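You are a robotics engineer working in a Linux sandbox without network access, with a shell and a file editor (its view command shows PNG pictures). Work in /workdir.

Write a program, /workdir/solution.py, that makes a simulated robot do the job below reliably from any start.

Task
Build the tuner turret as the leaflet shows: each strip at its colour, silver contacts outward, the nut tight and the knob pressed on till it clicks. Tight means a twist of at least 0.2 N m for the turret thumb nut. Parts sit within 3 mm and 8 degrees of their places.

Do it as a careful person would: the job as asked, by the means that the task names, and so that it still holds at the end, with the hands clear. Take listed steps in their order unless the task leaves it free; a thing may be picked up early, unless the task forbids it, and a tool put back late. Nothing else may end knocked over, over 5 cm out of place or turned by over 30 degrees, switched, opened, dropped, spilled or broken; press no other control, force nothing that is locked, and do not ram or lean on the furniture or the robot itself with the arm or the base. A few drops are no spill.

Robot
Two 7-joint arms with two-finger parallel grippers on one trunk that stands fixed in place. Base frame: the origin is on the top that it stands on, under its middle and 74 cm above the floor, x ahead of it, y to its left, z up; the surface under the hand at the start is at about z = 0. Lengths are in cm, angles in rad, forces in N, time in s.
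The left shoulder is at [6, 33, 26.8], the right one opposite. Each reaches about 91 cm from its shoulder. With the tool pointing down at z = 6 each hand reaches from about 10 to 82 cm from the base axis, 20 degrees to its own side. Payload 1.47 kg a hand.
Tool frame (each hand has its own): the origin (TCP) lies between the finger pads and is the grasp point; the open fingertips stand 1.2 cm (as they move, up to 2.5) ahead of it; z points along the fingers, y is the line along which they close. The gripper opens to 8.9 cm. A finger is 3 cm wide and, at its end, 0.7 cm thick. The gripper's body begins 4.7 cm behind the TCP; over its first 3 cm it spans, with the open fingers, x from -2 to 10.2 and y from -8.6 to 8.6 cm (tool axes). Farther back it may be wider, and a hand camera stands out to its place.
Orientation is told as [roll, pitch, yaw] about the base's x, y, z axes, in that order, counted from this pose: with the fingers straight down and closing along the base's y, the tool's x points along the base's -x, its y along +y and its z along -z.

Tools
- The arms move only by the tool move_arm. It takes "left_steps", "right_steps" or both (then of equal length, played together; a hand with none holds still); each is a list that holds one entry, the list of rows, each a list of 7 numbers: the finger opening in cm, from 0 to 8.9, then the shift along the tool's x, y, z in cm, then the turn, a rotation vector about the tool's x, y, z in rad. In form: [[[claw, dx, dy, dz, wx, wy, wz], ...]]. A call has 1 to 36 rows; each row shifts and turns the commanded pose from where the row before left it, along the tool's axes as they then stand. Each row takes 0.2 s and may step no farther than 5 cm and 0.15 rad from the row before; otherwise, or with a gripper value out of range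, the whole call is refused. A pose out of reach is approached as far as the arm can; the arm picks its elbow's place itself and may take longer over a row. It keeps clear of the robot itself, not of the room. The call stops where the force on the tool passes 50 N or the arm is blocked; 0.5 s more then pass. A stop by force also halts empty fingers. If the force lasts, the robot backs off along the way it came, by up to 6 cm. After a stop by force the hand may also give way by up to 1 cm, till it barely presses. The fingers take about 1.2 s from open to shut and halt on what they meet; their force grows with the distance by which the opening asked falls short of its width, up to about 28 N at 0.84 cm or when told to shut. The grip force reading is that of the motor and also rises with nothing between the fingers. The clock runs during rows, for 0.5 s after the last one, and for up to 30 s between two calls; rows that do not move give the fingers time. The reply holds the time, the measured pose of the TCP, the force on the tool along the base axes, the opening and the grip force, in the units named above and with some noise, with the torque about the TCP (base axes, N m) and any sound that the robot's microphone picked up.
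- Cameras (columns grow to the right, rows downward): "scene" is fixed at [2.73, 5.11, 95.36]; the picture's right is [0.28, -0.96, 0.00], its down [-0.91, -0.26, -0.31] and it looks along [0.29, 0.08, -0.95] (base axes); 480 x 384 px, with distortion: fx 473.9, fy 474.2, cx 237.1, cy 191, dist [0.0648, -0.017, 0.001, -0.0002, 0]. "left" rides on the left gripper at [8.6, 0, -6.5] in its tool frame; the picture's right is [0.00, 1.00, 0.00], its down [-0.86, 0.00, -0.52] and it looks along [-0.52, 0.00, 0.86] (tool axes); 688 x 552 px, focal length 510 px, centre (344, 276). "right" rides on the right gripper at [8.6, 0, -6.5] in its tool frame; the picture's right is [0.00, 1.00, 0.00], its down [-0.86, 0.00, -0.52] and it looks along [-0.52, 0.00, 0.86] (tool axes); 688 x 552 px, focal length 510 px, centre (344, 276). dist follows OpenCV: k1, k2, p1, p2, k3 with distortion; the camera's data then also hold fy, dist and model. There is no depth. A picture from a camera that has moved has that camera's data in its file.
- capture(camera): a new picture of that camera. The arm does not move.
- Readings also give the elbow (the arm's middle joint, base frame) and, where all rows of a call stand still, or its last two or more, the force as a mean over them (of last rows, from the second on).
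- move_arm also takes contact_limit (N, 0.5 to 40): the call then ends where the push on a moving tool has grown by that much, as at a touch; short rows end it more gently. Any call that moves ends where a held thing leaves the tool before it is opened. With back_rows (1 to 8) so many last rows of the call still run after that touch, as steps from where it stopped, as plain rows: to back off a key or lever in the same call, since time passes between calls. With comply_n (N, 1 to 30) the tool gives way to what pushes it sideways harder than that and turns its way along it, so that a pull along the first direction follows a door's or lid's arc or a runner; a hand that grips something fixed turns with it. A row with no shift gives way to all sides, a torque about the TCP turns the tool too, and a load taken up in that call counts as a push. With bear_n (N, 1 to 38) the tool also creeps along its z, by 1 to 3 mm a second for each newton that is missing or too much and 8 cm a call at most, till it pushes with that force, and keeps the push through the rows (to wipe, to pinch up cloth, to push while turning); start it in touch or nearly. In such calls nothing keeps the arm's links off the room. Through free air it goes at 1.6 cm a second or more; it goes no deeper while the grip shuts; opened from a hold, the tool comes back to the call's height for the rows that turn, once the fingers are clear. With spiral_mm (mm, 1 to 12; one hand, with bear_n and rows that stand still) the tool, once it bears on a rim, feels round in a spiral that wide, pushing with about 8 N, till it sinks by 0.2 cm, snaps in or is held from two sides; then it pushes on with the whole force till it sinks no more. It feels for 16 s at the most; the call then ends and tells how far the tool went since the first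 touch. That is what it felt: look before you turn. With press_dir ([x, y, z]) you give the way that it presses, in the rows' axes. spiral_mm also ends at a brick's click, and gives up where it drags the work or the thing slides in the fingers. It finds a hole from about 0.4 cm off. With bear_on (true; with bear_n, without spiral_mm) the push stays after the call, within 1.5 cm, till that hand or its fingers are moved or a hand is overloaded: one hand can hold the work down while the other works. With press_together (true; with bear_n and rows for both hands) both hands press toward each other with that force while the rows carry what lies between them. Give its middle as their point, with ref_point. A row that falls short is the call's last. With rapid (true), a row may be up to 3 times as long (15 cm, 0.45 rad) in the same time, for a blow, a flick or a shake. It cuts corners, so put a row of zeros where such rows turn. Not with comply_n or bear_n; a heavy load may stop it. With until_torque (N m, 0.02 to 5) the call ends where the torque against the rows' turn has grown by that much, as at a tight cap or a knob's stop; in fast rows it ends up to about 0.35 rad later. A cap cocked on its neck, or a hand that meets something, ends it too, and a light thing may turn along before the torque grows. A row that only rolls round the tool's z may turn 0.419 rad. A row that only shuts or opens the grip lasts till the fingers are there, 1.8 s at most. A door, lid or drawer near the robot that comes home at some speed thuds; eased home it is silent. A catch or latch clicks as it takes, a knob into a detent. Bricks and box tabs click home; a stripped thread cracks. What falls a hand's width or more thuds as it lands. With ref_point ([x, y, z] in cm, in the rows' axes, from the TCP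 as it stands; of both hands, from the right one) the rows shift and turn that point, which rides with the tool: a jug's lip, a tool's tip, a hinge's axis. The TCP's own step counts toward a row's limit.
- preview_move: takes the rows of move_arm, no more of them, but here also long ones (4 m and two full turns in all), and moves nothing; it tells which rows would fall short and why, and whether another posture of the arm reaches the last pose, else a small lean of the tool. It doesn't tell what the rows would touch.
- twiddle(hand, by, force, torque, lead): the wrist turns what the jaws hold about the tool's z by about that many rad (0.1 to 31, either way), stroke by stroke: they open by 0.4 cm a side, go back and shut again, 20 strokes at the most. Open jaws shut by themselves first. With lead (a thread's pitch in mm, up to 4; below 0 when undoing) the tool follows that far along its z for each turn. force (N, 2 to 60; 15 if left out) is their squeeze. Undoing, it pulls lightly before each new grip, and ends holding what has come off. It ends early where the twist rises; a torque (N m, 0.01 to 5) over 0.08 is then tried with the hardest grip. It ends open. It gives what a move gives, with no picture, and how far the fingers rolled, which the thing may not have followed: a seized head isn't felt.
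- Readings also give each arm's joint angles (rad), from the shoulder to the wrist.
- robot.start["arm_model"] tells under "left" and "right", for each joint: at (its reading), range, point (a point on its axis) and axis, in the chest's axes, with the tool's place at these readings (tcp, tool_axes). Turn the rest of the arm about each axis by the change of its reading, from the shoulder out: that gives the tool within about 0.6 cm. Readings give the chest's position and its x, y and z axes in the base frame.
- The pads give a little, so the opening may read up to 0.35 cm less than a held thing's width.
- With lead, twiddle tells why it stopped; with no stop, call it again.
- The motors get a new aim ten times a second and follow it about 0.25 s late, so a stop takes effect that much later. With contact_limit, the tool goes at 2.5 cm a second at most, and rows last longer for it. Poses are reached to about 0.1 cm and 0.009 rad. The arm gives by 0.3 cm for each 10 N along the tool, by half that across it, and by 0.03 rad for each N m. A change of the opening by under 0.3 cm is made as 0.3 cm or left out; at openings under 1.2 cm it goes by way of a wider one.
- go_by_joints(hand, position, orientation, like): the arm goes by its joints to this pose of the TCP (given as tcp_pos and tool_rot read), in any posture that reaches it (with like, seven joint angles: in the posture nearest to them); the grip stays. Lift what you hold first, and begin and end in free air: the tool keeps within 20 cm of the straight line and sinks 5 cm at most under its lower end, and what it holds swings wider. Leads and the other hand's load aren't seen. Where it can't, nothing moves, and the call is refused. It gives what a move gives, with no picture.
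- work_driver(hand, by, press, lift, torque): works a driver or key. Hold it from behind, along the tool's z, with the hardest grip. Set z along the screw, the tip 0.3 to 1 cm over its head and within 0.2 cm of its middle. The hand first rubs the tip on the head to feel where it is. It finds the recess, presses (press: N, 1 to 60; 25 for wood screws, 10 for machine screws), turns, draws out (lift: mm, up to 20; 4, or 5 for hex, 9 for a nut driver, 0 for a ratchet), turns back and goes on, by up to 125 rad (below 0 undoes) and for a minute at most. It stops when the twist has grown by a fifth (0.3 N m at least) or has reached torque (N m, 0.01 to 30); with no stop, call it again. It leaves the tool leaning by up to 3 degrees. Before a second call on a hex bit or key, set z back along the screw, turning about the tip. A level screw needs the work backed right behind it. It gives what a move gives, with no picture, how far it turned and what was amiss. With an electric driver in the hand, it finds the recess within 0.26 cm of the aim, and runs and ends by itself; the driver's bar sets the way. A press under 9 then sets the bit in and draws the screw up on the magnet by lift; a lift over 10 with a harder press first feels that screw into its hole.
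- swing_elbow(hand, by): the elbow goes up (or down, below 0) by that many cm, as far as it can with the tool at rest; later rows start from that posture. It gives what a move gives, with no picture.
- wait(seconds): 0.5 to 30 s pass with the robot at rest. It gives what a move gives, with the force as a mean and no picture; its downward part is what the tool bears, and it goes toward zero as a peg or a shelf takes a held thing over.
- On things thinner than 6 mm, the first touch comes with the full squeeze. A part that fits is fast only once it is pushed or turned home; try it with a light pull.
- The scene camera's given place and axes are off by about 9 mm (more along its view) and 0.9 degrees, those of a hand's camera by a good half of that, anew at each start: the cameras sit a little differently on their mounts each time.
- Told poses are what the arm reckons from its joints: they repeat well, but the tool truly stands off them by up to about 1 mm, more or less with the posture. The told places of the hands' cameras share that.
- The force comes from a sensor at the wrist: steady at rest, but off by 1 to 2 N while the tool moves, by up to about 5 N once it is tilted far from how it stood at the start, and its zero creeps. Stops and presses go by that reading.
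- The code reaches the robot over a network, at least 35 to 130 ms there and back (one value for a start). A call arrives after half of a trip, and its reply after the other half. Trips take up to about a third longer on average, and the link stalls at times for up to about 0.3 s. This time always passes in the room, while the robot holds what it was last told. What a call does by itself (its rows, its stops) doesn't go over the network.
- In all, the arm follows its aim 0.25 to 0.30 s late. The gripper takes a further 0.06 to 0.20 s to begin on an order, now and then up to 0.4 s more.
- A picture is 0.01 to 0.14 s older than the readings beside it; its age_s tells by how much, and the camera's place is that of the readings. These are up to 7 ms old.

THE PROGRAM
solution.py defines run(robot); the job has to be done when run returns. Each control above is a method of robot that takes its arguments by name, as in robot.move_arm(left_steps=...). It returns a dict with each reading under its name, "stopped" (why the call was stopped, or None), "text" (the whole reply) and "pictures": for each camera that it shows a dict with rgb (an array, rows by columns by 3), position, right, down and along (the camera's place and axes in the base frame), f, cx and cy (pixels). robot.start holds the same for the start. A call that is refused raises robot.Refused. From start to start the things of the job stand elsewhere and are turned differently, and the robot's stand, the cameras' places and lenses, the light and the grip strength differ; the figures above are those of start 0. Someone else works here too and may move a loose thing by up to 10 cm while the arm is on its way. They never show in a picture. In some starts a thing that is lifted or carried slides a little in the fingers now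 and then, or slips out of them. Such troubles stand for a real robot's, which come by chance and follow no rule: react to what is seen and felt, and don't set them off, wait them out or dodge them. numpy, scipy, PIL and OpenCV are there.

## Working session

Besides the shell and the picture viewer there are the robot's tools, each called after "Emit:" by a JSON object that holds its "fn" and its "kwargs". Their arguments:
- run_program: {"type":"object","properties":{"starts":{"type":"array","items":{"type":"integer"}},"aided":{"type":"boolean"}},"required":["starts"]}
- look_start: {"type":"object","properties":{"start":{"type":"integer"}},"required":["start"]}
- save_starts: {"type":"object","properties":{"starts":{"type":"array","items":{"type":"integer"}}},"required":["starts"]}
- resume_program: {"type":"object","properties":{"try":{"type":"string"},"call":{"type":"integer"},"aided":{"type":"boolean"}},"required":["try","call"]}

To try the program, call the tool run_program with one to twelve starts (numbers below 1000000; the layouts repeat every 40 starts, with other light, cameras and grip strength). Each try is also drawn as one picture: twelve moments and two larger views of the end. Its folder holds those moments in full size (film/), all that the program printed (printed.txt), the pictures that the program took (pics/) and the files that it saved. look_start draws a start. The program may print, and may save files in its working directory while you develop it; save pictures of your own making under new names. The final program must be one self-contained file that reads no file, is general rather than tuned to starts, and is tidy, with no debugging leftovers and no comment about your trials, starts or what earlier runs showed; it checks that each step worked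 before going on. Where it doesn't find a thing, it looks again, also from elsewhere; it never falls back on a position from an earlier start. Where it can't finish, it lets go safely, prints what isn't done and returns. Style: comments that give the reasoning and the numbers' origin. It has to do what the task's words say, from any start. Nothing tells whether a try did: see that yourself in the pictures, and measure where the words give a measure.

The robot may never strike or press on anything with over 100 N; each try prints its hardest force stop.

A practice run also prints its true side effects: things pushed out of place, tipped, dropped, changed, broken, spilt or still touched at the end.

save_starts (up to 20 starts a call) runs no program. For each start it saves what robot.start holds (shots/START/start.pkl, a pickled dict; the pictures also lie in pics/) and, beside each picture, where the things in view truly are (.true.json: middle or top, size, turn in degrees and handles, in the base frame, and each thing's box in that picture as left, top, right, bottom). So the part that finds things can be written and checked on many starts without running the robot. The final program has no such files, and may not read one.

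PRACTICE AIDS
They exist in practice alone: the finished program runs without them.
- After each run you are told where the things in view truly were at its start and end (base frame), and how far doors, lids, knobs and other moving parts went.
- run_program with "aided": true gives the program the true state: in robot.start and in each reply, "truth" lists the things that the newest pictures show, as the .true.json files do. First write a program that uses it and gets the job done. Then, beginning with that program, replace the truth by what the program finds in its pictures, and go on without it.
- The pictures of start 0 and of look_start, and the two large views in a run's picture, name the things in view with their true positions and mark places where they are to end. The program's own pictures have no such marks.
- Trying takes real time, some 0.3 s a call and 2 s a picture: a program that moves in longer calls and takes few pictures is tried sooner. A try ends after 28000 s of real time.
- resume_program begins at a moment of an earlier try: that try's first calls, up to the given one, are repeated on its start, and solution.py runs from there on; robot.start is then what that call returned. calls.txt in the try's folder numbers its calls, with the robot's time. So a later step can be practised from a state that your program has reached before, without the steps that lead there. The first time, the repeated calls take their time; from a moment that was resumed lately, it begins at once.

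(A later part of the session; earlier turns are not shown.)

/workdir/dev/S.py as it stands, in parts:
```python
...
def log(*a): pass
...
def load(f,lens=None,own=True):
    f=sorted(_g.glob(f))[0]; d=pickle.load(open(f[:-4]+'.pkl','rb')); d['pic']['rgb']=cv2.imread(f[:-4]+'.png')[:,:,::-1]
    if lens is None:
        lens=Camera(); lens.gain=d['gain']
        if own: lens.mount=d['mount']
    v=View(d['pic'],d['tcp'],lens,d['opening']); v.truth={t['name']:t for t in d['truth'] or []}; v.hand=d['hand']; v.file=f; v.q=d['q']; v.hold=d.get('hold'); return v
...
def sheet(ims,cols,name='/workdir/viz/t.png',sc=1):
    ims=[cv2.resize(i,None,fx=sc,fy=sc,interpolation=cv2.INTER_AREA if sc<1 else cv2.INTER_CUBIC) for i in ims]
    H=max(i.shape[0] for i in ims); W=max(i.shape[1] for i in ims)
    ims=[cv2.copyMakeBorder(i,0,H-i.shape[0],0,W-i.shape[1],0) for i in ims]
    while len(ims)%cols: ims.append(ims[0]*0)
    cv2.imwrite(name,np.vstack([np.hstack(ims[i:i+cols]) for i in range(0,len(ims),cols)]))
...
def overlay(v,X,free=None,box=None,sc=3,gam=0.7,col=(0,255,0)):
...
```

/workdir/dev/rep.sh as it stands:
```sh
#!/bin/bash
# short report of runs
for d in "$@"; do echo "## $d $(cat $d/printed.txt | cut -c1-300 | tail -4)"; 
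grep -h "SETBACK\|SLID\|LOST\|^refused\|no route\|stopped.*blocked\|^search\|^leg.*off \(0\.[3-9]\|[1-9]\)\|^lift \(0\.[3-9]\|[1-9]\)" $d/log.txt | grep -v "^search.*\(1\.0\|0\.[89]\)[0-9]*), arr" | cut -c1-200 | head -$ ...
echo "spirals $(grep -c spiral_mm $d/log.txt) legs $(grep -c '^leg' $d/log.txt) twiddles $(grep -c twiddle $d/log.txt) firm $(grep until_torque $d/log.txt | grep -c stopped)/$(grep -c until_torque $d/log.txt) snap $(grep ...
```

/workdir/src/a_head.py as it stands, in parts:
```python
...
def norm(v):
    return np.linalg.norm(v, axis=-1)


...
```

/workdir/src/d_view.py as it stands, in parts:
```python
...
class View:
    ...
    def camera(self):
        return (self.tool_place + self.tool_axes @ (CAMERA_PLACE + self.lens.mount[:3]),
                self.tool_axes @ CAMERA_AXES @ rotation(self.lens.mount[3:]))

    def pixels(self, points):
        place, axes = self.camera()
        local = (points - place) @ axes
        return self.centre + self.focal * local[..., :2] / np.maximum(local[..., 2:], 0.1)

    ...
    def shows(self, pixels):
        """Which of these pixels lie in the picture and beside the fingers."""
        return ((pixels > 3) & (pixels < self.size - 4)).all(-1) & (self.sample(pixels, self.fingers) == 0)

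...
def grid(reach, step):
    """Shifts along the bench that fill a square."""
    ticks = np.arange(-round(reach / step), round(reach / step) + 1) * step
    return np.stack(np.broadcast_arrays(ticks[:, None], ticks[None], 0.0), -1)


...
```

Emit:
{"fn": "run_program", "kwargs": {"starts": [57,48,50,54,83,84,85,86,87,88,89,90], "aided": true}}

```text
start 57: the program ran to its end; ended at 1054 s after 616 calls; force stops 0; side effects: none; picture: runs/031_start57/film.png
truly, at the start (base frame, cm): red channel strip middle [23.2, 16.1, 3.9], turned -106.0 degrees; orange channel strip middle [21.6, 29.1, 3.9], turned -106.0 degrees; yellow channel strip middle [25.4, 23.8, 3.9], turned -106.0 degrees; green channel strip middle [29.1, 18.6, 3.9], turned -106.0 degrees; blue channel strip middle [18.4, 17.5, 3.9], turned -106.0 degrees; purple channel strip middle [31.3, 26.3, 3.9], turned -106.0 degrees; grey channel strip middle [20.6, 25.2, 3.9], turned -106.0 degrees; white channel strip middle [24.3, 20.0, 3.9], turned -106.0 degrees; brown channel strip middle [28.0, 14.8, 3.9], turned -106.0 degrees; black channel strip middle [26.4, 27.7, 3.9], turned -106.0 degrees; pink channel strip middle [30.2, 22.5, 3.9], turned -106.0 degrees; teal channel strip middle [19.5, 21.4, 3.9], turned -106.0 degrees; retaining plate middle [36.1, -16.8, 0.7], turned 155.0 degrees; detent star middle [36.8, 0.0, 0.6], turned -126.0 degrees; nylon collar middle [5.9, 12.1, 0.5], turned 4.0 degrees; turret thumb nut middle [8.2, -14.5, 0.7], turned -51.0 degrees
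truly, at the end (base frame, cm): red channel strip middle [18.7, 3.0, 6.2], turned -89.0 degrees; orange channel strip middle [19.1, 4.6, 6.2], turned -120.0 degrees; yellow channel strip middle [20.3, 5.9, 6.2], turned -151.0 degrees; green channel strip middle [22.0, 6.4, 6.2], turned -180.0 degrees; blue channel strip middle [23.6, 5.9, 6.2], turned 150.0 degrees; purple channel strip middle [24.8, 4.7, 6.2], turned 120.0 degrees; grey channel strip middle [25.3, 3.0, 6.2], turned 93.0 degrees; white channel strip middle [24.8, 1.4, 6.2], turned 60.0 degrees; brown channel strip middle [23.6, 0.1, 6.2], turned 29.0 degrees; black channel strip middle [22.0, -0.3, 6.2], turned 0.0 degrees; pink channel strip middle [20.3, 0.2, 6.2], turned -26.0 degrees; teal channel strip middle [19.1, 1.3, 6.2], turned -60.0 degrees; retaining plate middle [22.0, 3.0, 10.4], turned -173.0 degrees; detent star middle [21.9, 3.0, 11.6], turned -120.0 degrees; channel knob middle [22.0, 3.0, 15.8], turned 9.0 degrees

start 48: the program ran to its end; ended at 995 s after 595 calls; force stops 0; side effects: none; picture: runs/031_start48/film.png
truly, at the start (base frame, cm): red channel strip middle [24.9, 21.4, 3.9], turned -86.0 degrees; orange channel strip middle [19.0, 33.0, 3.9], turned -86.0 degrees; yellow channel strip middle [24.3, 29.4, 3.9], turned -86.0 degrees; green channel strip middle [29.5, 25.8, 3.9], turned -86.0 degrees; blue channel strip middle [19.9, 21.0, 3.9], turned -86.0 degrees; purple channel strip middle [28.9, 33.8, 3.9], turned -86.0 degrees; grey channel strip middle [19.3, 29.0, 3.9], turned -86.0 degrees; white channel strip middle [24.6, 25.4, 3.9], turned -86.0 degrees; brown channel strip middle [29.9, 21.8, 3.9], turned -86.0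 degrees; black channel strip middle [23.9, 33.4, 3.9], turned -86.0 degrees; pink channel strip middle [29.2, 29.8, 3.9], turned -86.0 degrees; teal channel strip middle [19.6, 25.0, 3.9], turned -86.0 degrees; retaining plate middle [37.6, -14.3, 0.7], turned 162.0 degrees; detent star middle [40.2, -1.8, 0.6], turned 168.0 degrees; nylon collar middle [33.0, -2.5, 0.5], turned -20.0 degrees; turret thumb nut middle [26.9, -11.0, 0.7], turned -27.0 degrees
truly, at the end (base frame, cm): red channel strip middle [23.7, 8.0, 6.2], turned -89.0 degrees; orange channel strip middle [24.2, 9.6, 6.2], turned -120.0 degrees; yellow channel strip middle [25.4, 10.9, 6.2], turned -148.0 degrees; green channel strip middle [27.0, 11.3, 6.2], turned -177.0 degrees; blue channel strip middle [28.7, 10.8, 6.2], turned 151.0 degrees; purple channel strip middle [29.9, 9.6, 6.2], turned 120.0 degrees; grey channel strip middle [30.3, 8.0, 6.2], turned 87.0 degrees; white channel strip middle [29.8, 6.4, 6.2], turned 60.0 degrees; brown channel strip middle [28.7, 5.1, 6.2], turned 30.0 degrees; black channel strip middle [27.0, 4.7, 6.2], turned -2.0 degrees; pink channel strip middle [25.3, 5.1, 6.2], turned -31.0 degrees; teal channel strip middle [24.1, 6.3, 6.2], turned -61.0 degrees; retaining plate middle [27.0, 8.0, 10.4], turned -157.0 degrees; detent star middle [27.0, 8.0, 11.6], turned -151.0 degrees; nylon collar middle [27.1, 8.0, 12.7], turned -24.0 degrees; turret thumb nut middle [27.0, 8.0, 13.9], turned -14.0 degrees

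start 50: the program ran to its end; ended at 1061 s after 612 calls; force stops 0; side effects: none; picture: runs/031_start50/film.png
truly, at the start (base frame, cm): red channel strip middle [23.3, 16.8, 3.9], turned -113.0 degrees; orange channel strip middle [23.3, 29.8, 3.9], turned -113.0 degrees; yellow channel strip middle [26.4, 24.2, 3.9], turned -113.0 degrees; green channel strip middle [29.4, 18.5, 3.9], turned -113.0 degrees; blue channel strip middle [18.7, 18.7, 3.9], turned -113.0 degrees; purple channel strip middle [32.5, 25.9, 3.9], turned -113.0 degrees; grey channel strip middle [21.8, 26.1, 3.9], turned -113.0 degrees; white channel strip middle [24.8, 20.5, 3.9], turned -113.0 degrees; brown channel strip middle [27.9, 14.8, 3.9], turned -113.0 degrees; black channel strip middle [27.9, 27.8, 3.9], turned -113.0 degrees; pink channel strip middle [31.0, 22.2, 3.9], turned -113.0 degrees; teal channel strip middle [20.2, 22.4, 3.9], turned -113.0 degrees; retaining plate middle [23.9, -20.2, 0.7], turned 86.0 degrees; detent star middle [24.6, -9.7, 0.6], turned -29.0 degrees; nylon collar middle [28.4, -26.8, 0.5], turned 90.0 degrees; turret thumb nut middle [9.3, -5.2, 0.7], turned 2.0 degrees
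truly, at the end (base frame, cm): red channel strip middle [18.7, 3.0, 6.2], turned -90.0 degrees; orange channel strip middle [19.2, 4.6, 6.2], turned -118.0 degrees; yellow channel strip middle [20.3, 5.8, 6.2], turned -152.0 degrees; green channel strip middle [22.0, 6.3, 6.2], turned 178.0 degrees; blue channel strip middle [23.6, 5.9, 6.2], turned 150.0 degrees; purple channel strip middle [24.9, 4.7, 6.2], turned 122.0 degrees; grey channel strip middle [25.3, 3.0, 6.2], turned 88.0 degrees; white channel strip middle [24.9, 1.4, 6.2], turned 55.0 degrees; brown channel strip middle [23.6, 0.2, 6.2], turned 30.0 degrees; black channel strip middle [22.0, -0.3, 6.2], turned 0.0 degrees; pink channel strip middle [20.4, 0.2, 6.2], turned -31.0 degrees; teal channel strip middle [19.2, 1.4, 6.2], turned -58.0 degrees; retaining plate middle [22.0, 3.0, 10.4], turned 112.0 degrees; detent star middle [22.0, 3.0, 11.6], turned 1.0 degrees; nylon collar middle [22.0, 3.0, 12.7], turned 116.0 degrees; turret thumb nut middle [22.0, 3.0, 13.9], turned -16.0 degrees

start 54: the program ran to its end; ended at 1015 s after 599 calls; force stops 0; side effects: none; picture: runs/031_start54/film.png
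truly, at the start (base frame, cm): red channel strip middle [23.5, 21.1, 3.9], turned -97.0 degrees; orange channel strip middle [20.1, 33.7, 3.9], turned -97.0 degrees; yellow channel strip middle [24.6, 29.1, 3.9], turned -97.0 degrees; green channel strip middle [29.0, 24.5, 3.9], turned -97.0 degrees; blue channel strip middle [18.6, 21.8, 3.9], turned -97.0 degrees; purple channel strip middle [30.0, 32.4, 3.9], turned -97.0 degrees; grey channel strip middle [19.6, 29.7, 3.9], turned -97.0 degrees; white channel strip middle [24.1, 25.1, 3.9], turned -97.0 degrees; brown channel strip middle [28.5, 20.5, 3.9], turned -97.0 degrees; black channel strip middle [25.1, 33.0, 3.9], turned -97.0 degrees; pink channel strip middle [29.5, 28.4, 3.9], turned -97.0 degrees; teal channel strip middle [19.1, 25.7, 3.9], turned -97.0 degrees; retaining plate middle [21.8, -5.2, 0.7], turned -159.0 degrees; detent star middle [35.5, -7.7, 0.6], turned -94.0 degrees; nylon collar middle [42.7, -9.6, 0.5], turned 148.0 degrees; turret thumb nut middle [10.6, 4.5, 0.7], turned -26.0 degrees
truly, at the end (base frame, cm): red channel strip middle [23.7, 8.0, 6.2], turned -89.0 degrees; orange channel strip middle [24.1, 9.6, 6.2], turned -120.0 degrees; yellow channel strip middle [25.3, 10.8, 6.2], turned -150.0 degrees; green channel strip middle [27.0, 11.3, 6.2], turned 180.0 degrees; blue channel strip middle [28.6, 10.8, 6.2], turned 148.0 degrees; purple channel strip middle [29.8, 9.6, 6.2], turned 121.0 degrees; grey channel strip middle [30.3, 7.9, 6.2], turned 90.0 degrees; white channel strip middle [29.9, 6.4, 6.2], turned 60.0 degrees; brown channel strip middle [28.6, 5.1, 6.2], turned 30.0 degrees; black channel strip middle [27.0, 4.7, 6.2], turned -1.0 degrees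; pink channel strip middle [25.3, 5.1, 6.2], turned -27.0 degrees; teal channel strip middle [24.1, 6.3, 6.2], turned -60.0 degrees; retaining plate middle [27.0, 8.0, 10.4], turned -131.0 degrees; detent star middle [27.0, 7.9, 11.6], turned -61.0 degrees; turret thumb nut middle [27.0, 8.0, 13.9], turned -72.0 degrees; channel knob middle [27.0, 8.0, 15.8], turned -115.0 degrees

start 83: the program ran to its end; ended at 1063 s after 627 calls; force stops 0; side effects: none; picture: runs/031_start83/film.png
truly, at the start (base frame, cm): red channel strip middle [31.1, 17.9, 3.9], turned -89.0 degrees; orange channel strip middle [25.9, 29.8, 3.9], turned -89.0 degrees; yellow channel strip middle [31.0, 25.9, 3.9], turned -89.0 degrees; green channel strip middle [36.0, 22.0, 3.9], turned -89.0 degrees; blue channel strip middle [26.1, 17.8, 3.9], turned -89.0 degrees; purple channel strip middle [35.9, 30.0, 3.9], turned -89.0 degrees; grey channel strip middle [26.0, 25.8, 3.9], turned -89.0 degrees; white channel strip middle [31.0, 21.9, 3.9], turned -89.0 degrees; brown channel strip middle [36.1, 18.0, 3.9], turned -89.0 degrees; black channel strip middle [30.9, 29.9, 3.9], turned -89.0 degrees; pink channel strip middle [36.0, 26.0, 3.9], turned -89.0 degrees; teal channel strip middle [26.0, 21.8, 3.9], turned -89.0 degrees; retaining plate middle [33.9, -16.8, 0.7], turned 45.0 degrees; detent star middle [36.6, -5.6, 0.6], turned -156.0 degrees; nylon collar middle [12.4, -23.5, 0.5], turned -132.0 degrees; turret thumb nut middle [22.4, -14.1, 0.7], turned -145.0 degrees
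truly, at the end (base frame, cm): red channel strip middle [18.7, 3.0, 6.2], turned -90.0 degrees; orange channel strip middle [19.1, 4.6, 6.2], turned -120.0 degrees; yellow channel strip middle [20.4, 5.8, 6.2], turned -150.0 degrees; green channel strip middle [22.0, 6.3, 6.2], turned 180.0 degrees; blue channel strip middle [23.7, 5.8, 6.2], turned 150.0 degrees; purple channel strip middle [24.9, 4.6, 6.2], turned 120.0 degrees; white channel strip middle [24.9, 1.3, 6.2], turned 60.0 degrees; brown channel strip middle [23.6, 0.1, 6.2], turned 29.0 degrees; black channel strip middle [22.0, -0.3, 6.2], turned 1.0 degrees; pink channel strip middle [20.3, 0.1, 6.2], turned -30.0 degrees; teal channel strip middle [19.1, 1.3, 6.2], turned -59.0 degrees; retaining plate middle [22.0, 3.0, 10.4], turned 82.0 degrees; detent star middle [22.0, 3.0, 11.6], turned -151.0 degrees; channel knob middle [22.0, 3.0, 15.8], turned -30.0 degrees

start 84: the program ran to its end; ended at 1072 s after 629 calls; force stops 0; side effects: none; picture: runs/031_start84/film.png
truly, at the start (base frame, cm): red channel strip middle [29.5, 43.6, 3.9], turned -109.0 degrees; orange channel strip middle [28.6, 56.6, 3.9], turned -109.0 degrees; yellow channel strip middle [32.0, 51.2, 3.9], turned -109.0 degrees; green channel strip middle [35.5, 45.8, 3.9], turned -109.0 degrees; blue channel strip middle [24.7, 45.2, 3.9], turned -109.0 degrees; purple channel strip middle [38.0, 53.4, 3.9], turned -109.0 degrees; grey channel strip middle [27.3, 52.8, 3.9], turned -109.0 degrees; white channel strip middle [30.7, 47.4, 3.9], turned -109.0 degrees; brown channel strip middle [34.2, 42.0, 3.9], turned -109.0 degrees; black channel strip middle [33.3, 55.0, 3.9], turned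 -109.0 degrees; pink channel strip middle [36.7, 49.6, 3.9], turned -109.0 degrees; teal channel strip middle [26.0, 49.0, 3.9], turned -109.0 degrees; retaining plate middle [38.3, 5.0, 0.7], turned -66.0 degrees; detent star middle [20.1, 6.2, 0.6], turned -161.0 degrees; nylon collar middle [35.2, 18.0, 0.5], turned -26.0 degrees; channel knob middle [32.1, 12.9, 1.0], turned 172.0 degrees
truly, at the end (base frame, cm): red channel strip middle [23.7, 28.0, 6.2], turned -91.0 degrees; orange channel strip middle [24.2, 29.6, 6.2], turned -122.0 degrees; yellow channel strip middle [25.4, 30.9, 6.2], turned -151.0 degrees; green channel strip middle [27.0, 31.3, 6.2], turned 180.0 degrees; blue channel strip middle [28.7, 30.8, 6.2], turned 150.0 degrees; purple channel strip middle [29.9, 29.6, 6.2], turned 119.0 degrees; grey channel strip middle [30.3, 28.0, 6.2], turned 91.0 degrees; white channel strip middle [29.9, 26.3, 6.2], turned 59.0 degrees; brown channel strip middle [28.6, 25.1, 6.2], turned 33.0 degrees; black channel strip middle [27.0, 24.7, 6.2], turned 0.0 degrees; pink channel strip middle [25.4, 25.1, 6.2], turned -31.0 degrees; teal channel strip middle [24.2, 26.4, 6.2], turned -64.0 degrees; retaining plate middle [27.0, 28.0, 10.4], turned -36.0 degrees; detent star middle [27.0, 28.0, 11.6], turned -151.0 degrees; nylon collar middle [27.0, 27.9, 12.7], turned -22.0 degrees; turret thumb nut middle [27.0, 28.0, 13.9], turned 133.0 degrees

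start 85: the program ran to its end; ended at 1083 s after 646 calls; force stops 0; side effects: none; picture: runs/031_start85/film.png
truly, at the start (base frame, cm): red channel strip middle [24.6, 24.2, 3.9], turned -93.0 degrees; orange channel strip middle [20.1, 36.4, 3.9], turned -93.0 degrees; yellow channel strip middle [24.9, 32.2, 3.9], turned -93.0 degrees; green channel strip middle [29.7, 28.0, 3.9], turned -93.0 degrees; blue channel strip middle [19.6, 24.4, 3.9], turned -93.0 degrees; purple channel strip middle [30.1, 35.9, 3.9], turned -93.0 degrees; grey channel strip middle [19.9, 32.4, 3.9], turned -93.0 degrees; white channel strip middle [24.7, 28.2, 3.9], turned -93.0 degrees; brown channel strip middle [29.6, 24.0, 3.9], turned -93.0 degrees; black channel strip middle [25.1, 36.2, 3.9], turned -93.0 degrees; pink channel strip middle [29.9, 32.0, 3.9], turned -93.0 degrees; teal channel strip middle [19.7, 28.4, 3.9], turned -93.0 degrees; retaining plate middle [23.1, -10.0, 0.7], turned -175.0 degrees; detent star middle [30.7, -14.4, 0.6], turned -175.0 degrees; nylon collar middle [36.5, 16.5, 0.5], turned -134.0 degrees; turret thumb nut middle [15.0, -1.8, 0.7], turned 125.0 degrees
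truly, at the end (base frame, cm): red channel strip middle [23.7, 8.0, 6.2], turned -89.0 degrees; orange channel strip middle [24.1, 9.6, 6.2], turned -119.0 degrees; yellow channel strip middle [25.4, 10.8, 6.2], turned -150.0 degrees; green channel strip middle [27.0, 11.3, 6.2], turned 179.0 degrees; blue channel strip middle [28.7, 10.8, 6.2], turned 150.0 degrees; purple channel strip middle [29.8, 9.6, 6.2], turned 120.0 degrees; grey channel strip middle [30.3, 8.0, 6.2], turned 88.0 degrees; white channel strip middle [29.9, 6.4, 6.2], turned 60.0 degrees; brown channel strip middle [28.6, 5.1, 6.2], turned 30.0 degrees; black channel strip middle [27.0, 4.7, 6.2], turned 0.0 degrees; pink channel strip middle [25.3, 5.2, 6.2], turned -28.0 degrees; teal channel strip middle [24.2, 6.3, 6.2], turned -62.0 degrees; retaining plate middle [27.0, 8.0, 10.4], turned -145.0 degrees; detent star middle [27.0, 7.9, 11.6], turned 178.0 degrees; nylon collar middle [27.0, 7.9, 12.7], turned -133.0 degrees; turret thumb nut middle [27.0, 8.0, 13.9], turned 110.0 degrees

start 86: the program ran to its end; ended at 1116 s after 695 calls; force stops 0; side effects: none; picture: runs/031_start86/film.png
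truly, at the start (base frame, cm): red channel strip middle [18.3, 43.1, 3.9], turned -123.0 degrees; orange channel strip middle [20.7, 55.8, 3.9], turned -123.0 degrees; yellow channel strip middle [22.7, 49.8, 3.9], turned -123.0 degrees; green channel strip middle [24.6, 43.7, 3.9], turned -123.0 degrees; blue channel strip middle [14.1, 45.8, 3.9], turned -123.0 degrees; purple channel strip middle [29.1, 50.3, 3.9], turned -123.0 degrees; grey channel strip middle [18.5, 52.5, 3.9], turned -123.0 degrees; white channel strip middle [20.5, 46.4, 3.9], turned -123.0 degrees; brown channel strip middle [22.4, 40.3, 3.9], turned -123.0 degrees; black channel strip middle [24.9, 53.1, 3.9], turned -123.0 degrees; pink channel strip middle [26.9, 47.0, 3.9], turned -123.0 degrees; teal channel strip middle [16.3, 49.2, 3.9], turned -123.0 degrees; retaining plate middle [38.0, 2.3, 0.7], turned 75.0 degrees; detent star middle [41.3, 29.2, 0.6], turned 63.0 degrees; nylon collar middle [29.8, 14.1, 0.5], turned -54.0 degrees; turret thumb nut middle [23.3, 9.0, 0.7], turned 52.0 degrees
truly, at the end (base frame, cm): red channel strip middle [23.7, 28.0, 6.2], turned -90.0 degrees; orange channel strip middle [24.2, 29.7, 6.2], turned -121.0 degrees; yellow channel strip middle [25.3, 30.8, 6.2], turned -149.0 degrees; green channel strip middle [27.0, 31.3, 6.2], turned -179.0 degrees; blue channel strip middle [28.7, 30.8, 6.2], turned 149.0 degrees; purple channel strip middle [29.9, 29.6, 6.2], turned 120.0 degrees; grey channel strip middle [30.3, 28.0, 6.2], turned 90.0 degrees; brown channel strip middle [28.6, 25.1, 6.2], turned 31.0 degrees; black channel strip middle [27.0, 24.7, 6.2], turned 1.0 degrees; pink channel strip middle [25.3, 25.2, 6.2], turned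 -31.0 degrees; teal channel strip middle [24.1, 26.3, 6.2], turned -57.0 degrees; retaining plate middle [27.0, 28.0, 10.4], turned 113.0 degrees; detent star middle [27.1, 28.0, 11.6], turned 27.0 degrees; nylon collar middle [27.0, 28.0, 12.7], turned -56.0 degrees; turret thumb nut middle [27.0, 28.0, 13.9], turned 67.0 degrees; channel knob middle [27.0, 28.0, 15.8], turned 98.0 degrees

start 87: the program ran to its end; ended at 1016 s after 587 calls; force stops 0; side effects: none; picture: runs/031_start87/film.png
truly, at the start (base frame, cm): red channel strip middle [23.1, 22.1, 3.9], turned -87.0 degrees; orange channel strip middle [17.5, 33.8, 3.9], turned -87.0 degrees; yellow channel strip middle [22.7, 30.0, 3.9], turned -87.0 degrees; green channel strip middle [27.9, 26.3, 3.9], turned -87.0 degrees; blue channel strip middle [18.1, 21.8, 3.9], turned -87.0 degrees; purple channel strip middle [27.5, 34.3, 3.9], turned -87.0 degrees; grey channel strip middle [17.7, 29.8, 3.9], turned -87.0 degrees; white channel strip middle [22.9, 26.1, 3.9], turned -87.0 degrees; brown channel strip middle [28.1, 22.3, 3.9], turned -87.0 degrees; black channel strip middle [22.5, 34.0, 3.9], turned -87.0 degrees; pink channel strip middle [27.7, 30.3, 3.9], turned -87.0 degrees; teal channel strip middle [17.9, 25.8, 3.9], turned -87.0 degrees; retaining plate middle [27.7, -17.3, 0.7], turned 111.0 degrees; detent star middle [35.5, -7.8, 0.6], turned -4.0 degrees; nylon collar middle [25.3, -8.3, 0.5], turned 102.0 degrees; turret thumb nut middle [9.9, 6.3, 0.7], turned -166.0 degrees
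truly, at the end (base frame, cm): red channel strip middle [23.7, 8.0, 6.2], turned -90.0 degrees; orange channel strip middle [24.2, 9.6, 6.2], turned -120.0 degrees; yellow channel strip middle [25.4, 10.9, 6.2], turned -150.0 degrees; green channel strip middle [27.0, 11.3, 6.2], turned 178.0 degrees; blue channel strip middle [28.6, 10.8, 6.2], turned 150.0 degrees; purple channel strip middle [29.8, 9.6, 6.2], turned 121.0 degrees; grey channel strip middle [30.3, 8.0, 6.2], turned 90.0 degrees; white channel strip middle [29.9, 6.3, 6.2], turned 60.0 degrees; brown channel strip middle [28.6, 5.1, 6.2], turned 29.0 degrees; black channel strip middle [27.0, 4.7, 6.2], turned -2.0 degrees; pink channel strip middle [25.4, 5.1, 6.2], turned -30.0 degrees; teal channel strip middle [24.1, 6.4, 6.2], turned -60.0 degrees; retaining plate middle [27.0, 8.0, 10.4], turned 141.0 degrees; detent star middle [27.0, 8.0, 11.6], turned 29.0 degrees; nylon collar middle [27.0, 8.0, 12.7], turned 100.0 degrees; turret thumb nut middle [27.0, 8.0, 13.9], turned 151.0 degrees

start 88: the program ran to its end; ended at 1077 s after 629 calls; force stops 0; side effects: none; picture: runs/031_start88/film.png
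truly, at the start (base frame, cm): red channel strip middle [24.9, 21.4, 3.9], turned -86.0 degrees; orange channel strip middle [19.0, 33.0, 3.9], turned -86.0 degrees; yellow channel strip middle [24.3, 29.4, 3.9], turned -86.0 degrees; green channel strip middle [29.5, 25.8, 3.9], turned -86.0 degrees; blue channel strip middle [19.9, 21.0, 3.9], turned -86.0 degrees; purple channel strip middle [28.9, 33.8, 3.9], turned -86.0 degrees; grey channel strip middle [19.3, 29.0, 3.9], turned -86.0 degrees; white channel strip middle [24.6, 25.4, 3.9], turned -86.0 degrees; brown channel strip middle [29.9, 21.8, 3.9], turned -86.0 degrees; black channel strip middle [23.9, 33.4, 3.9], turned -86.0 degrees; pink channel strip middle [29.2, 29.8, 3.9], turned -86.0 degrees; teal channel strip middle [19.6, 25.0, 3.9], turned -86.0 degrees; retaining plate middle [37.6, -14.3, 0.7], turned 162.0 degrees; detent star middle [40.2, -1.8, 0.6], turned 168.0 degrees; nylon collar middle [33.0, -2.5, 0.5], turned -20.0 degrees; turret thumb nut middle [26.9, -11.0, 0.7], turned -27.0 degrees
truly, at the end (base frame, cm): red channel strip middle [23.7, 8.0, 6.2], turned -90.0 degrees; orange channel strip middle [24.1, 9.6, 6.2], turned -120.0 degrees; yellow channel strip middle [25.4, 10.8, 6.2], turned -149.0 degrees; green channel strip middle [27.0, 11.3, 6.2], turned -179.0 degrees; blue channel strip middle [28.6, 10.8, 6.2], turned 150.0 degrees; purple channel strip middle [29.8, 9.7, 6.2], turned 117.0 degrees; grey channel strip middle [30.3, 8.0, 6.2], turned 89.0 degrees; white channel strip middle [29.9, 6.4, 6.2], turned 60.0 degrees; brown channel strip middle [28.6, 5.2, 6.2], turned 28.0 degrees; black channel strip middle [27.0, 4.7, 6.2], turned -3.0 degrees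; pink channel strip middle [25.3, 5.2, 6.2], turned -30.0 degrees; teal channel strip middle [24.1, 6.3, 6.2], turned -62.0 degrees; retaining plate middle [27.0, 8.0, 10.4], turned -168.0 degrees; detent star middle [27.0, 8.0, 11.6], turned -151.0 degrees; nylon collar middle [27.0, 8.0, 12.7], turned 16.0 degrees; turret thumb nut middle [27.0, 8.0, 13.9], turned -44.0 degrees

start 89: the program ran to its end; ended at 467 s after 337 calls; force stops 0; side effects: none; picture: runs/031_start89/film.png
truly, at the start (base frame, cm): red channel strip middle [30.6, 32.3, 3.9], turned -115.0 degrees; orange channel strip middle [31.2, 45.3, 3.9], turned -115.0 degrees; yellow channel strip middle [34.0, 39.5, 3.9], turned -115.0 degrees; green channel strip middle [36.8, 33.8, 3.9], turned -115.0 degrees; blue channel strip middle [26.1, 34.4, 3.9], turned -115.0 degrees; purple channel strip middle [40.2, 41.0, 3.9], turned -115.0 degrees; grey channel strip middle [29.5, 41.7, 3.9], turned -115.0 degrees; white channel strip middle [32.3, 35.9, 3.9], turned -115.0 degrees; brown channel strip middle [35.1, 30.1, 3.9], turned -115.0 degrees; black channel strip middle [35.7, 43.1, 3.9], turned -115.0 degrees; pink channel strip middle [38.5, 37.4, 3.9], turned -115.0 degrees; teal channel strip middle [27.8, 38.0, 3.9], turned -115.0 degrees; retaining plate middle [25.0, 0.2, 0.7], turned -79.0 degrees; detent star middle [40.5, -9.0, 0.6], turned 177.0 degrees; nylon collar middle [34.9, -5.1, 0.5], turned 102.0 degrees; turret thumb nut middle [16.0, 18.7, 0.7], turned 127.0 degrees
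truly, at the end (base frame, cm): red channel strip middle [23.7, 18.0, 6.2], turned -90.0 degrees; orange channel strip middle [24.2, 19.6, 6.2], turned -122.0 degrees; yellow channel strip middle [25.4, 20.9, 6.2], turned -150.0 degrees; green channel strip middle [27.0, 21.3, 6.2], turned -180.0 degrees; blue channel strip middle [28.6, 20.9, 6.2], turned 146.0 degrees; purple channel strip middle [30.4, 24.2, 2.0], turned -23.0 degrees; grey channel strip middle [29.5, 41.7, 3.9], turned -116.0 degrees; white channel strip middle [32.3, 35.9, 3.9], turned -116.0 degrees; brown channel strip middle [35.1, 30.1, 3.9], turned -116.0 degrees; black channel strip middle [35.7, 43.1, 3.9], turned -116.0 degrees; pink channel strip middle [38.5, 37.4, 3.9], turned -116.0 degrees; teal channel strip middle [27.8, 38.1, 3.9], turned -116.0 degrees; retaining plate middle [25.0, 0.2, 0.7], turned -79.0 degrees; detent star middle [40.5, -9.0, 0.6], turned 177.0 degrees; nylon collar middle [34.9, -5.1, 0.5], turned 102.0 degrees; turret thumb nut middle [16.0, 18.7, 0.7], turned 127.0 degrees
Stopped: the purple strip isn't where it was. Not done: purple strip, grey strip, white strip, brown strip, black strip, pink strip, teal strip, retaining plate, detent star, nylon collar, thumb nut, knob

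start 90: the program ran to its end; ended at 994 s after 613 calls; force stops 0; side effects: none; picture: runs/031_start90/film.png
truly, at the start (base frame, cm): red channel strip middle [23.3, 16.8, 3.9], turned -113.0 degrees; orange channel strip middle [23.3, 29.8, 3.9], turned -113.0 degrees; yellow channel strip middle [26.4, 24.2, 3.9], turned -113.0 degrees; green channel strip middle [29.4, 18.5, 3.9], turned -113.0 degrees; blue channel strip middle [18.7, 18.7, 3.9], turned -113.0 degrees; purple channel strip middle [32.5, 25.9, 3.9], turned -113.0 degrees; grey channel strip middle [21.8, 26.1, 3.9], turned -113.0 degrees; white channel strip middle [24.8, 20.5, 3.9], turned -113.0 degrees; brown channel strip middle [27.9, 14.8, 3.9], turned -113.0 degrees; black channel strip middle [27.9, 27.8, 3.9], turned -113.0 degrees; pink channel strip middle [31.0, 22.2, 3.9], turned -113.0 degrees; teal channel strip middle [20.2, 22.4, 3.9], turned -113.0 degrees; retaining plate middle [23.9, -20.2, 0.7], turned 86.0 degrees; detent star middle [24.6, -9.7, 0.6], turned -29.0 degrees; nylon collar middle [28.4, -26.8, 0.5], turned 90.0 degrees; turret thumb nut middle [9.3, -5.2, 0.7], turned 2.0 degrees
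truly, at the end (base frame, cm): red channel strip middle [18.7, 3.0, 6.2], turned -90.0 degrees; orange channel strip middle [19.1, 4.6, 6.2], turned -119.0 degrees; yellow channel strip middle [20.4, 5.8, 6.2], turned -150.0 degrees; green channel strip middle [22.0, 6.2, 6.2], turned 180.0 degrees; blue channel strip middle [23.7, 5.9, 6.2], turned 150.0 degrees; purple channel strip middle [24.8, 4.6, 6.2], turned 120.0 degrees; grey channel strip middle [25.3, 3.0, 6.2], turned 88.0 degrees; white channel strip middle [24.9, 1.3, 6.2], turned 60.0 degrees; brown channel strip middle [23.7, 0.1, 6.2], turned 31.0 degrees; black channel strip middle [22.0, -0.3, 6.2], turned 1.0 degrees; pink channel strip middle [20.4, 0.1, 6.2], turned -30.0 degrees; teal channel strip middle [19.1, 1.3, 6.2], turned -61.0 degrees; retaining plate middle [22.0, 3.0, 10.4], turned 142.0 degrees; detent star middle [22.0, 3.0, 11.6], turned 30.0 degrees; nylon collar middle [21.9, 3.0, 12.7], turned 95.0 degrees; turret thumb nut middle [22.0, 3.0, 13.9], turned -14.0 degrees
```

```bash
cd /workdir && N=9 dev/rep.sh runs/031* 2>&1 | cut -c1-220; grep -h DROP runs/030*/log.txt | cut -c1-130
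```

```text
## runs/031_start48 
leg left off 0.41 [54.1  29.82 78.33] 2.6
leg left off 0.39 [53.87  6.79 54.74] 1.7
leg right off 0.33 [27.    7.97 21.  ] 5.3
search knob (np.float64(0.7913544774055481), array([ 10.6, -10.6,   0. ]))
spirals 2 legs 163 twiddles 16 firm 3/3 snap 1 thud 0
## runs/031_start50 
leg left off 0.56 [45.29 23.83 78.07] 2.9
leg left off 0.35 [52.8   3.56 62.31] 3.2
spirals 1 legs 183 twiddles 16 firm 3/3 snap 1 thud 0
## runs/031_start54 
leg left off 0.41 [55.56 26.49 75.65] 0.9
leg left off 0.31 [46.43 -0.7  44.76] 4.6
SETBACK the fingers missed the knob 
search knob (np.float64(0.6308495998382568), array([ 16.38, -10.71,   0.  ]))
spirals 0 legs 159 twiddles 16 firm 3/3 snap 1 thud 0
## runs/031_start57 
leg left off 0.32 [ 28.22 -14.52  82.97] 2.0
leg left off 0.35 [50.9  -2.35 57.96] 4.4
leg left off 0.94 [57.42  9.13 81.36] 0.7
spirals 5 legs 184 twiddles 16 firm 3/3 snap 1 thud 0
## runs/031_start83 
leg left off 0.42 [52.29 23.48 82.36] 2.7
leg left off 0.39 [51.86  3.65 59.26] 3.9
leg left off 0.4 [48.13  1.33 40.14] 3.9
leg left off 0.76 [56.87  8.54 58.71] 1.7
leg left off 0.32 [57.87  8.05 60.36] 0.7
SETBACK the fingers missed the detent star 
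leg right off 0.44 [36.9  17.7  27.41] 4.8
spirals 1 legs 184 twiddles 16 firm 3/3 snap 1 thud 0
## runs/031_start84 
leg left off 0.34 [56.07 12.3  61.43] -0.0
lift 0.39999999999999986
LOST in move_arm 1017.6 stopped in row 6 (right hand): the held thing left the tool; the commanded pose is now the measured one ['heard: thud']
SETBACK the knob slipped out of the fingers [32.05 12.78 18.02]
spirals 2 legs 182 twiddles 16 firm 3/3 snap 1 thud 1
## runs/031_start85 
leg left off 0.39 [55.54  6.59 62.85] 0.5
spirals 1 legs 205 twiddles 16 firm 3/3 snap 1 thud 0
## runs/031_start86 
leg left off 0.33 [55.32 12.62 52.77] 0.2
SETBACK the teal strip isn't where it was 
SETBACK the detent star isn't where it was 
search detent star (np.float64(0.6991934895515441), array([41.14, 29.04,  0.  ]))
SLID thumb nut 804.0 move_arm [-0.22  0.13  0.02] dtilt 0 [23.2, 9.1, 2.7] open 2.56
spirals 1 legs 237 twiddles 16 firm 3/3 snap 1 thud 0
## runs/031_start87 
leg left off 0.34 [54.27  5.86 60.06] 1.7
lift 0.49999999999999983
SLID pink strip 498.8 move_arm [-0.25 -0.02 -0.08] dtilt 0 [27.7, 30.2, 6.0] open 1.2
spirals 0 legs 157 twiddles 16 firm 3/3 snap 1 thud 0
## runs/031_start88 
leg left off 0.46 [53.52 21.72 69.45] 2.2
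leg left off 0.82 [54.26 15.93 70.41] 1.2
leg left off 0.37 [53.58  6.89 58.33] 2.4
lift 0.3499999999999999
LOST in move_arm 627.7 stopped in row 6 (right hand): the held thing left the tool; the commanded pose is now the measured one ['heard: thud']
SETBACK the detent star slipped out of the fingers [40.28 -1.9  17.91]
SETBACK the fingers missed the nylon collar 
spirals 1 legs 170 twiddles 16 firm 3/3 snap 1 thud 1
## runs/031_start89 Stopped: the purple strip isn't where it was. Not done: purple strip, grey strip, white strip, brown strip, black strip, pink strip, teal strip, retaining plate, detent star, nylon collar, thumb nut, 
leg left off 0.42 [56.19  7.8  64.23] -0.0
LOST in go_by_joints 324.2 stopped (left hand): the held thing left the tool; the commanded pose is now the measured one ['heard: thud']
SETBACK the purple strip slipped out of the fingers [30.47 20.15 18.  ]
SETBACK the purple strip isn't where it was 
SETBACK the purple strip isn't where it was 
SETBACK the purple strip isn't where it was 
SETBACK the purple strip isn't where it was 
SETBACK the purple strip isn't where it was 
SETBACK the purple strip isn't where it was 
spirals 0 legs 137 twiddles 0 firm 0/0 snap 0 thud 1
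## runs/031_start90 
leg left off 0.32 [38.4  21.73 37.66] 1.9
leg left off 0.42 [52.14  4.06 63.06] 3.9
SLID green strip 238.6 go_by_joints [-0.05  0.01  0.27] dtilt 0 [22.0, 6.2, 21.1] open 1.2
search knob (np.float64(0.7752310037612915), array([  6.  , -17.53,   0.  ]))
leg left off 0.33 [47.41 -6.39 51.58] 4.7
spirals 2 legs 191 twiddles 16 firm 3/3 snap 1 thud 0
DROP red strip h 10.0 0 [29.21 23.93 10.61] [29.4, 23.9, 3.9] -94.0 0 [0.5, 7.3] block [29.48 29.86  3.07] drum [26.87  7.98  3.13
DROP yellow strip h 16.6 0 [29.86 31.87 17.2 ] [19.9, 44.3, 0.6] -169.0 90 [0.0, 1.2] block [29.48 29.86  3.07] drum [26.87  7.98 
DROP blue strip h 17.6 0.79 [28.44 14.63 17.85] [25.2, 19.4, 0.6] -130.0 90 [0.0, 1.2] block [29.48 29.86  3.07] drum [26.87  7.98
DROP grey strip h 6.2 0 [24.91 32.24  6.79] [24.9, 32.3, 3.9] -94.0 0 [0.5, 7.3] block [29.48 29.86  3.07] drum [26.87  7.98  3.13
DROP brown strip h 12.1 0 [34.32 23.55 12.63] [33.7, 19.6, 0.6] -96.0 90 [0.0, 1.2] block [29.48 29.86  3.07] drum [26.87  7.98  3
DROP pink strip h 3.8 0 [34.86 31.49  4.34] [34.9, 31.6, 3.9] -94.0 0 [0.5, 7.3] block [29.48 29.86  3.07] drum [26.87  7.98  3.13
DROP red strip h 17.6 0.76 [23.65 32.3  18.05] [23.5, 32.2, 4.8] -119.0 0 [1.4, 8.2] block [17.72 48.78  3.2 ] drum [26.98 28.06  
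DROP yellow strip h 14.0 0 [17.47 50.77 14.6 ] [19.5, 48.3, 3.4] 169.0 86 [2.6, 4.3] block [17.72 48.78  3.2 ] drum [26.98 28.06  
DROP blue strip h 7.8 0 [12.9  42.56  8.29] [15.4, 42.5, 3.4] -92.0 85 [2.5, 4.3] block [17.72 48.78  3.2 ] drum [26.98 28.06  3.1
DROP grey strip h 9.7 0 [12.57 50.46 10.21] [12.5, 50.6, 3.9] -88.0 0 [0.5, 7.3] block [17.72 48.78  3.2 ] drum [26.98 28.06  3.15
DROP brown strip h 16.5 0 [22.94 43.03 17.04] [25.9, 44.9, 0.6] -169.0 90 [0.0, 1.2] block [17.72 48.78  3.2 ] drum [26.98 28.06  
DROP pink strip h 17.6 0.62 [28.22 34.83 18.03] [33.2, 36.3, 0.4] -134.0 86 [-0.4, 1.3] block [17.72 48.78  3.2 ] drum [26.98 28.0
DROP orange strip h 6.1 0 [21.98 35.34  6.59] [24.8, 39.8, 0.6] -139.0 90 [0.0, 1.2] block [26.17 28.83  3.01] drum [27.    8.02  
DROP green strip h 11.5 0 [30.84 26.28 12.03] [25.4, 28.6, 3.6] -116.0 90 [3.0, 4.2] block [26.17 28.83  3.01] drum [27.    8.02  
DROP purple strip h 17.6 0.97 [30.25 10.24 17.97] [22.5, 17.7, 0.6] -42.0 90 [0.0, 1.2] block [26.17 28.83  3.01] drum [27.    8.0
DROP white strip h 17.6 0.67 [30.66 15.32 17.63] [35.7, 7.3, 0.6] 53.0 90 [0.0, 1.2] block [26.17 28.83  3.01] drum [27.    8.02  
DROP black strip h 13.9 0 [26.94 34.79 14.46] [24.3, 33.9, 3.6] 15.0 90 [3.0, 4.2] block [26.17 28.83  3.01] drum [27.    8.02  3.
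DROP teal strip h 14.3 0 [20.88 27.39 14.78] [20.9, 27.4, 3.9] -97.0 0 [0.5, 7.3] block [26.17 28.83  3.01] drum [27.    8.02  3.1
DROP red strip h 15.4 0 [15.96 45.06 15.96] [14.3, 40.0, 0.6] 137.0 90 [0.0, 1.2] block [15.35 51.1   3.26] drum [22.   33.    3.1
DROP yellow strip h 9.7 0 [15.15 53.05 10.15] [15.0, 53.1, 3.9] -83.0 0 [0.5, 7.3] block [15.35 51.1   3.26] drum [22.   33.    3.
DROP blue strip h 8.1 0 [10.96 44.63  8.67] [4.5, 42.2, 0.4] -56.0 86 [-0.4, 1.3] block [15.35 51.1   3.26] drum [22.   33.    3.1
DROP grey strip h 14.9 0 [10.01 52.56 15.44] [5.7, 55.5, 0.6] 122.0 90 [0.0, 1.2] block [15.35 51.1   3.26] drum [22.   33.    3.1
DROP brown strip h 15.7 0 [20.87 45.72 16.23] [15.9, 47.9, 3.6] -18.0 90 [3.0, 4.2] block [15.35 51.1   3.26] drum [22.   33.    3
DROP pink strip h 17.6 0.36 [23.44 44.63 18.2 ] [33.4, 44.3, 0.6] -74.0 90 [0.0, 1.2] block [15.35 51.1   3.26] drum [22.   33.   
DROP red strip h 17.6 0.73 [19.6  11.16 18.43] [22.7, 15.2, 1.5] -122.0 70 [-0.4, 3.4] block [23.19 25.35  3.11] drum [22.01  8.  
DROP yellow strip h 17.6 0.51 [23.63 27.09 18.2 ] [21.4, 29.6, 3.6] -154.0 90 [3.0, 4.2] block [23.19 25.35  3.11] drum [22.01  8.
DROP blue strip h 17.6 0.52 [21.28 16.04 18.08] [18.3, 15.9, 1.0] -96.0 75 [-0.5, 2.4] block [23.19 25.35  3.11] drum [22.01  8.  
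DROP grey strip h 17.6 0.27 [21.54 25.79 18.47] [28.0, 25.8, 3.6] -124.0 90 [3.0, 4.2] block [23.19 25.35  3.11] drum [22.01  8.  
DROP brown strip h 17.6 0.35 [27.45 14.53 18.21] [30.8, 16.8, 0.6] 166.0 90 [0.0, 1.2] block [23.19 25.35  3.11] drum [22.01  8.  
DROP pink strip h 10.3 0 [28.09 27.04 10.78] [24.6, 39.2, 0.6] 60.0 90 [0.0, 1.2] block [23.19 25.35  3.11] drum [22.01  8.    3.1
DROP red strip h 6.3 0 [23.54 24.4   6.81] [23.4, 24.4, 3.9] -115.0 0 [0.5, 7.3] block [26.07 29.87  2.7 ] drum [26.98  8.01  3.14
DROP yellow strip h 3.4 0 [26.79 31.62  3.97] [26.9, 31.6, 3.9] -115.0 2 [0.5, 7.3] block [26.07 29.87  2.7 ] drum [26.98  8.01  3
DROP blue strip h 5.1 0 [18.95 26.47  5.6 ] [21.2, 29.1, 3.6] 141.0 90 [3.0, 4.2] block [26.07 29.87  2.7 ] drum [26.98  8.01  3.1
DROP grey strip h 12.8 0 [22.28 33.73 13.29] [15.6, 36.4, 0.6] 88.0 90 [0.0, 1.2] block [26.07 29.87  2.7 ] drum [26.98  8.01  3.1
DROP brown strip h 10.8 0 [27.98 22.3  11.28] [29.4, 21.6, 5.3] -115.0 35 [2.2, 8.4] block [26.07 29.87  2.7 ] drum [26.98  8.01  
DROP pink strip h 17.6 0.68 [30.07 13.04 18.2 ] [29.9, 13.1, 4.8] -27.0 0 [1.4, 8.2] block [26.07 29.87  2.7 ] drum [26.98  8.01  
DROP orange strip h 8.8 0 [21.41 29.07  9.3 ] [21.4, 29.2, 3.9] -72.0 0 [0.5, 7.3] block [27.98 24.98  3.47] drum [21.99  3.01  3.
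DROP green strip h 12.8 0 [33.62 24.73 13.36] [30.5, 23.2, 3.4] 175.0 86 [2.6, 4.3] block [27.98 24.98  3.47] drum [21.99  3.01  3
DROP purple strip h 5.2 0 [31.08 32.31  5.77] [30.9, 32.3, 3.9] -73.0 0 [0.5, 7.3] block [27.98 24.98  3.47] drum [21.99  3.01  3.
DROP white strip h 17.6 0.22 [28.92 22.85 18.22] [22.9, 23.5, 3.6] -120.0 90 [3.0, 4.2] block [27.98 24.98  3.47] drum [21.99  3.0
DROP black strip h 5.6 0 [26.03 30.8   6.13] [26.1, 30.7, 3.9] -70.0 0 [0.5, 7.3] block [27.98 24.98  3.47] drum [21.99  3.01  3.1
DROP teal strip h 17.6 0.77 [25.12 14.89 18.61] [25.9, 12.9, 2.0] -71.0 63 [-0.1, 4.2] block [27.98 24.98  3.47] drum [21.99  3.01
DROP orange strip h 17.6 0.18 [24.27 47.63 18.09] [25.3, 47.7, 5.9] -94.0 31 [2.7, 9.1] block [26.63 45.37  3.06] drum [26.92 28. 
DROP green strip h 5.0 0 [31.41 42.98  5.52] [31.4, 42.9, 3.9] -94.0 0 [0.5, 7.3] block [26.63 45.37  3.06] drum [26.92 28.    3.1
DROP purple strip h 7.6 0 [31.99 50.94  8.18] [32.1, 51.0, 3.9] -94.0 0 [0.5, 7.3] block [26.63 45.37  3.06] drum [26.92 28.    3.
DROP white strip h 15.9 0 [26.39 43.35 16.47] [22.5, 40.7, 3.4] 151.0 86 [2.6, 4.3] block [26.63 45.37  3.06] drum [26.92 28.    3
DROP black strip h 17.6 0.87 [28.53 27.72 18.01] [32.3, 34.1, 2.0] -27.0 90 [1.4, 2.6] block [26.63 45.37  3.06] drum [26.92 28.  
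DROP teal strip h 4.7 0 [21.52 43.81  5.23] [21.4, 43.7, 3.9] -94.0 0 [0.5, 7.3] block [26.63 45.37  3.06] drum [26.92 28.    3.15
```

```bash
cd /workdir && cat > /tmp/drops.py <<'EOF'
exec(open('/workdir/dev/S.py').read())
import re
def drops():
    out=[]
    for d in sorted(_g.glob('/workdir/runs/030*')):
        job=pickle.load(open(d+'/job.pkl','rb'))
        for l in open(d+'/log.txt'):
            if l.startswith('DROP'):
                c=l.split()[1]; fs=sorted(_g.glob(f'{d}/v*_drop{c}.png'))
                out.append((d,c,fs,job))
    return out
EOF
cat > /tmp/a.py <<'EOF'
exec(open('/tmp/drops.py').read())
ims=[]
for d,c,fs,job in drops():
    vs=[load(f) for f in fs]
    t=[v.truth.get(c+' channel strip') for v in vs]; t=[x for x in t if x]
    if not t: print('no truth',d,c); continue
    t=t[-1]
    if abs(t['centre'][2]-3.9)<0.1: continue
    best=max(vs,key=lambda v: v.shows(v.pixels(np.array(t['centre'])+grid(3,1).reshape(-1,3))).mean()-0.001*norm(v.camera()[0][:2]-t['centre'][:2]))
    px=best.pixels(np.array([t['centre']]))[0]
    im=overlay(best,np.array([t['centre']]),box=(px[0],px[1],95),sc=1.5)
    cv2.putText(im,f"{d[-2:]} {c} z{t['centre'][2]} t{t['tilt']}",(3,14),0,0.5,(0,255,255),1); ims.append(im)
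print(len(ims)); sheet(ims,6)
print(t)
EOF
python /tmp/a.py
```

```text
34
{'name': 'teal channel strip', 'centre': [21.4, 43.7, 3.9], 'size': [1.2, 1.2, 6.8], 'yaw': -94.0, 'tilt': 0, 'foot_top_z': [0.5, 7.3]}
```

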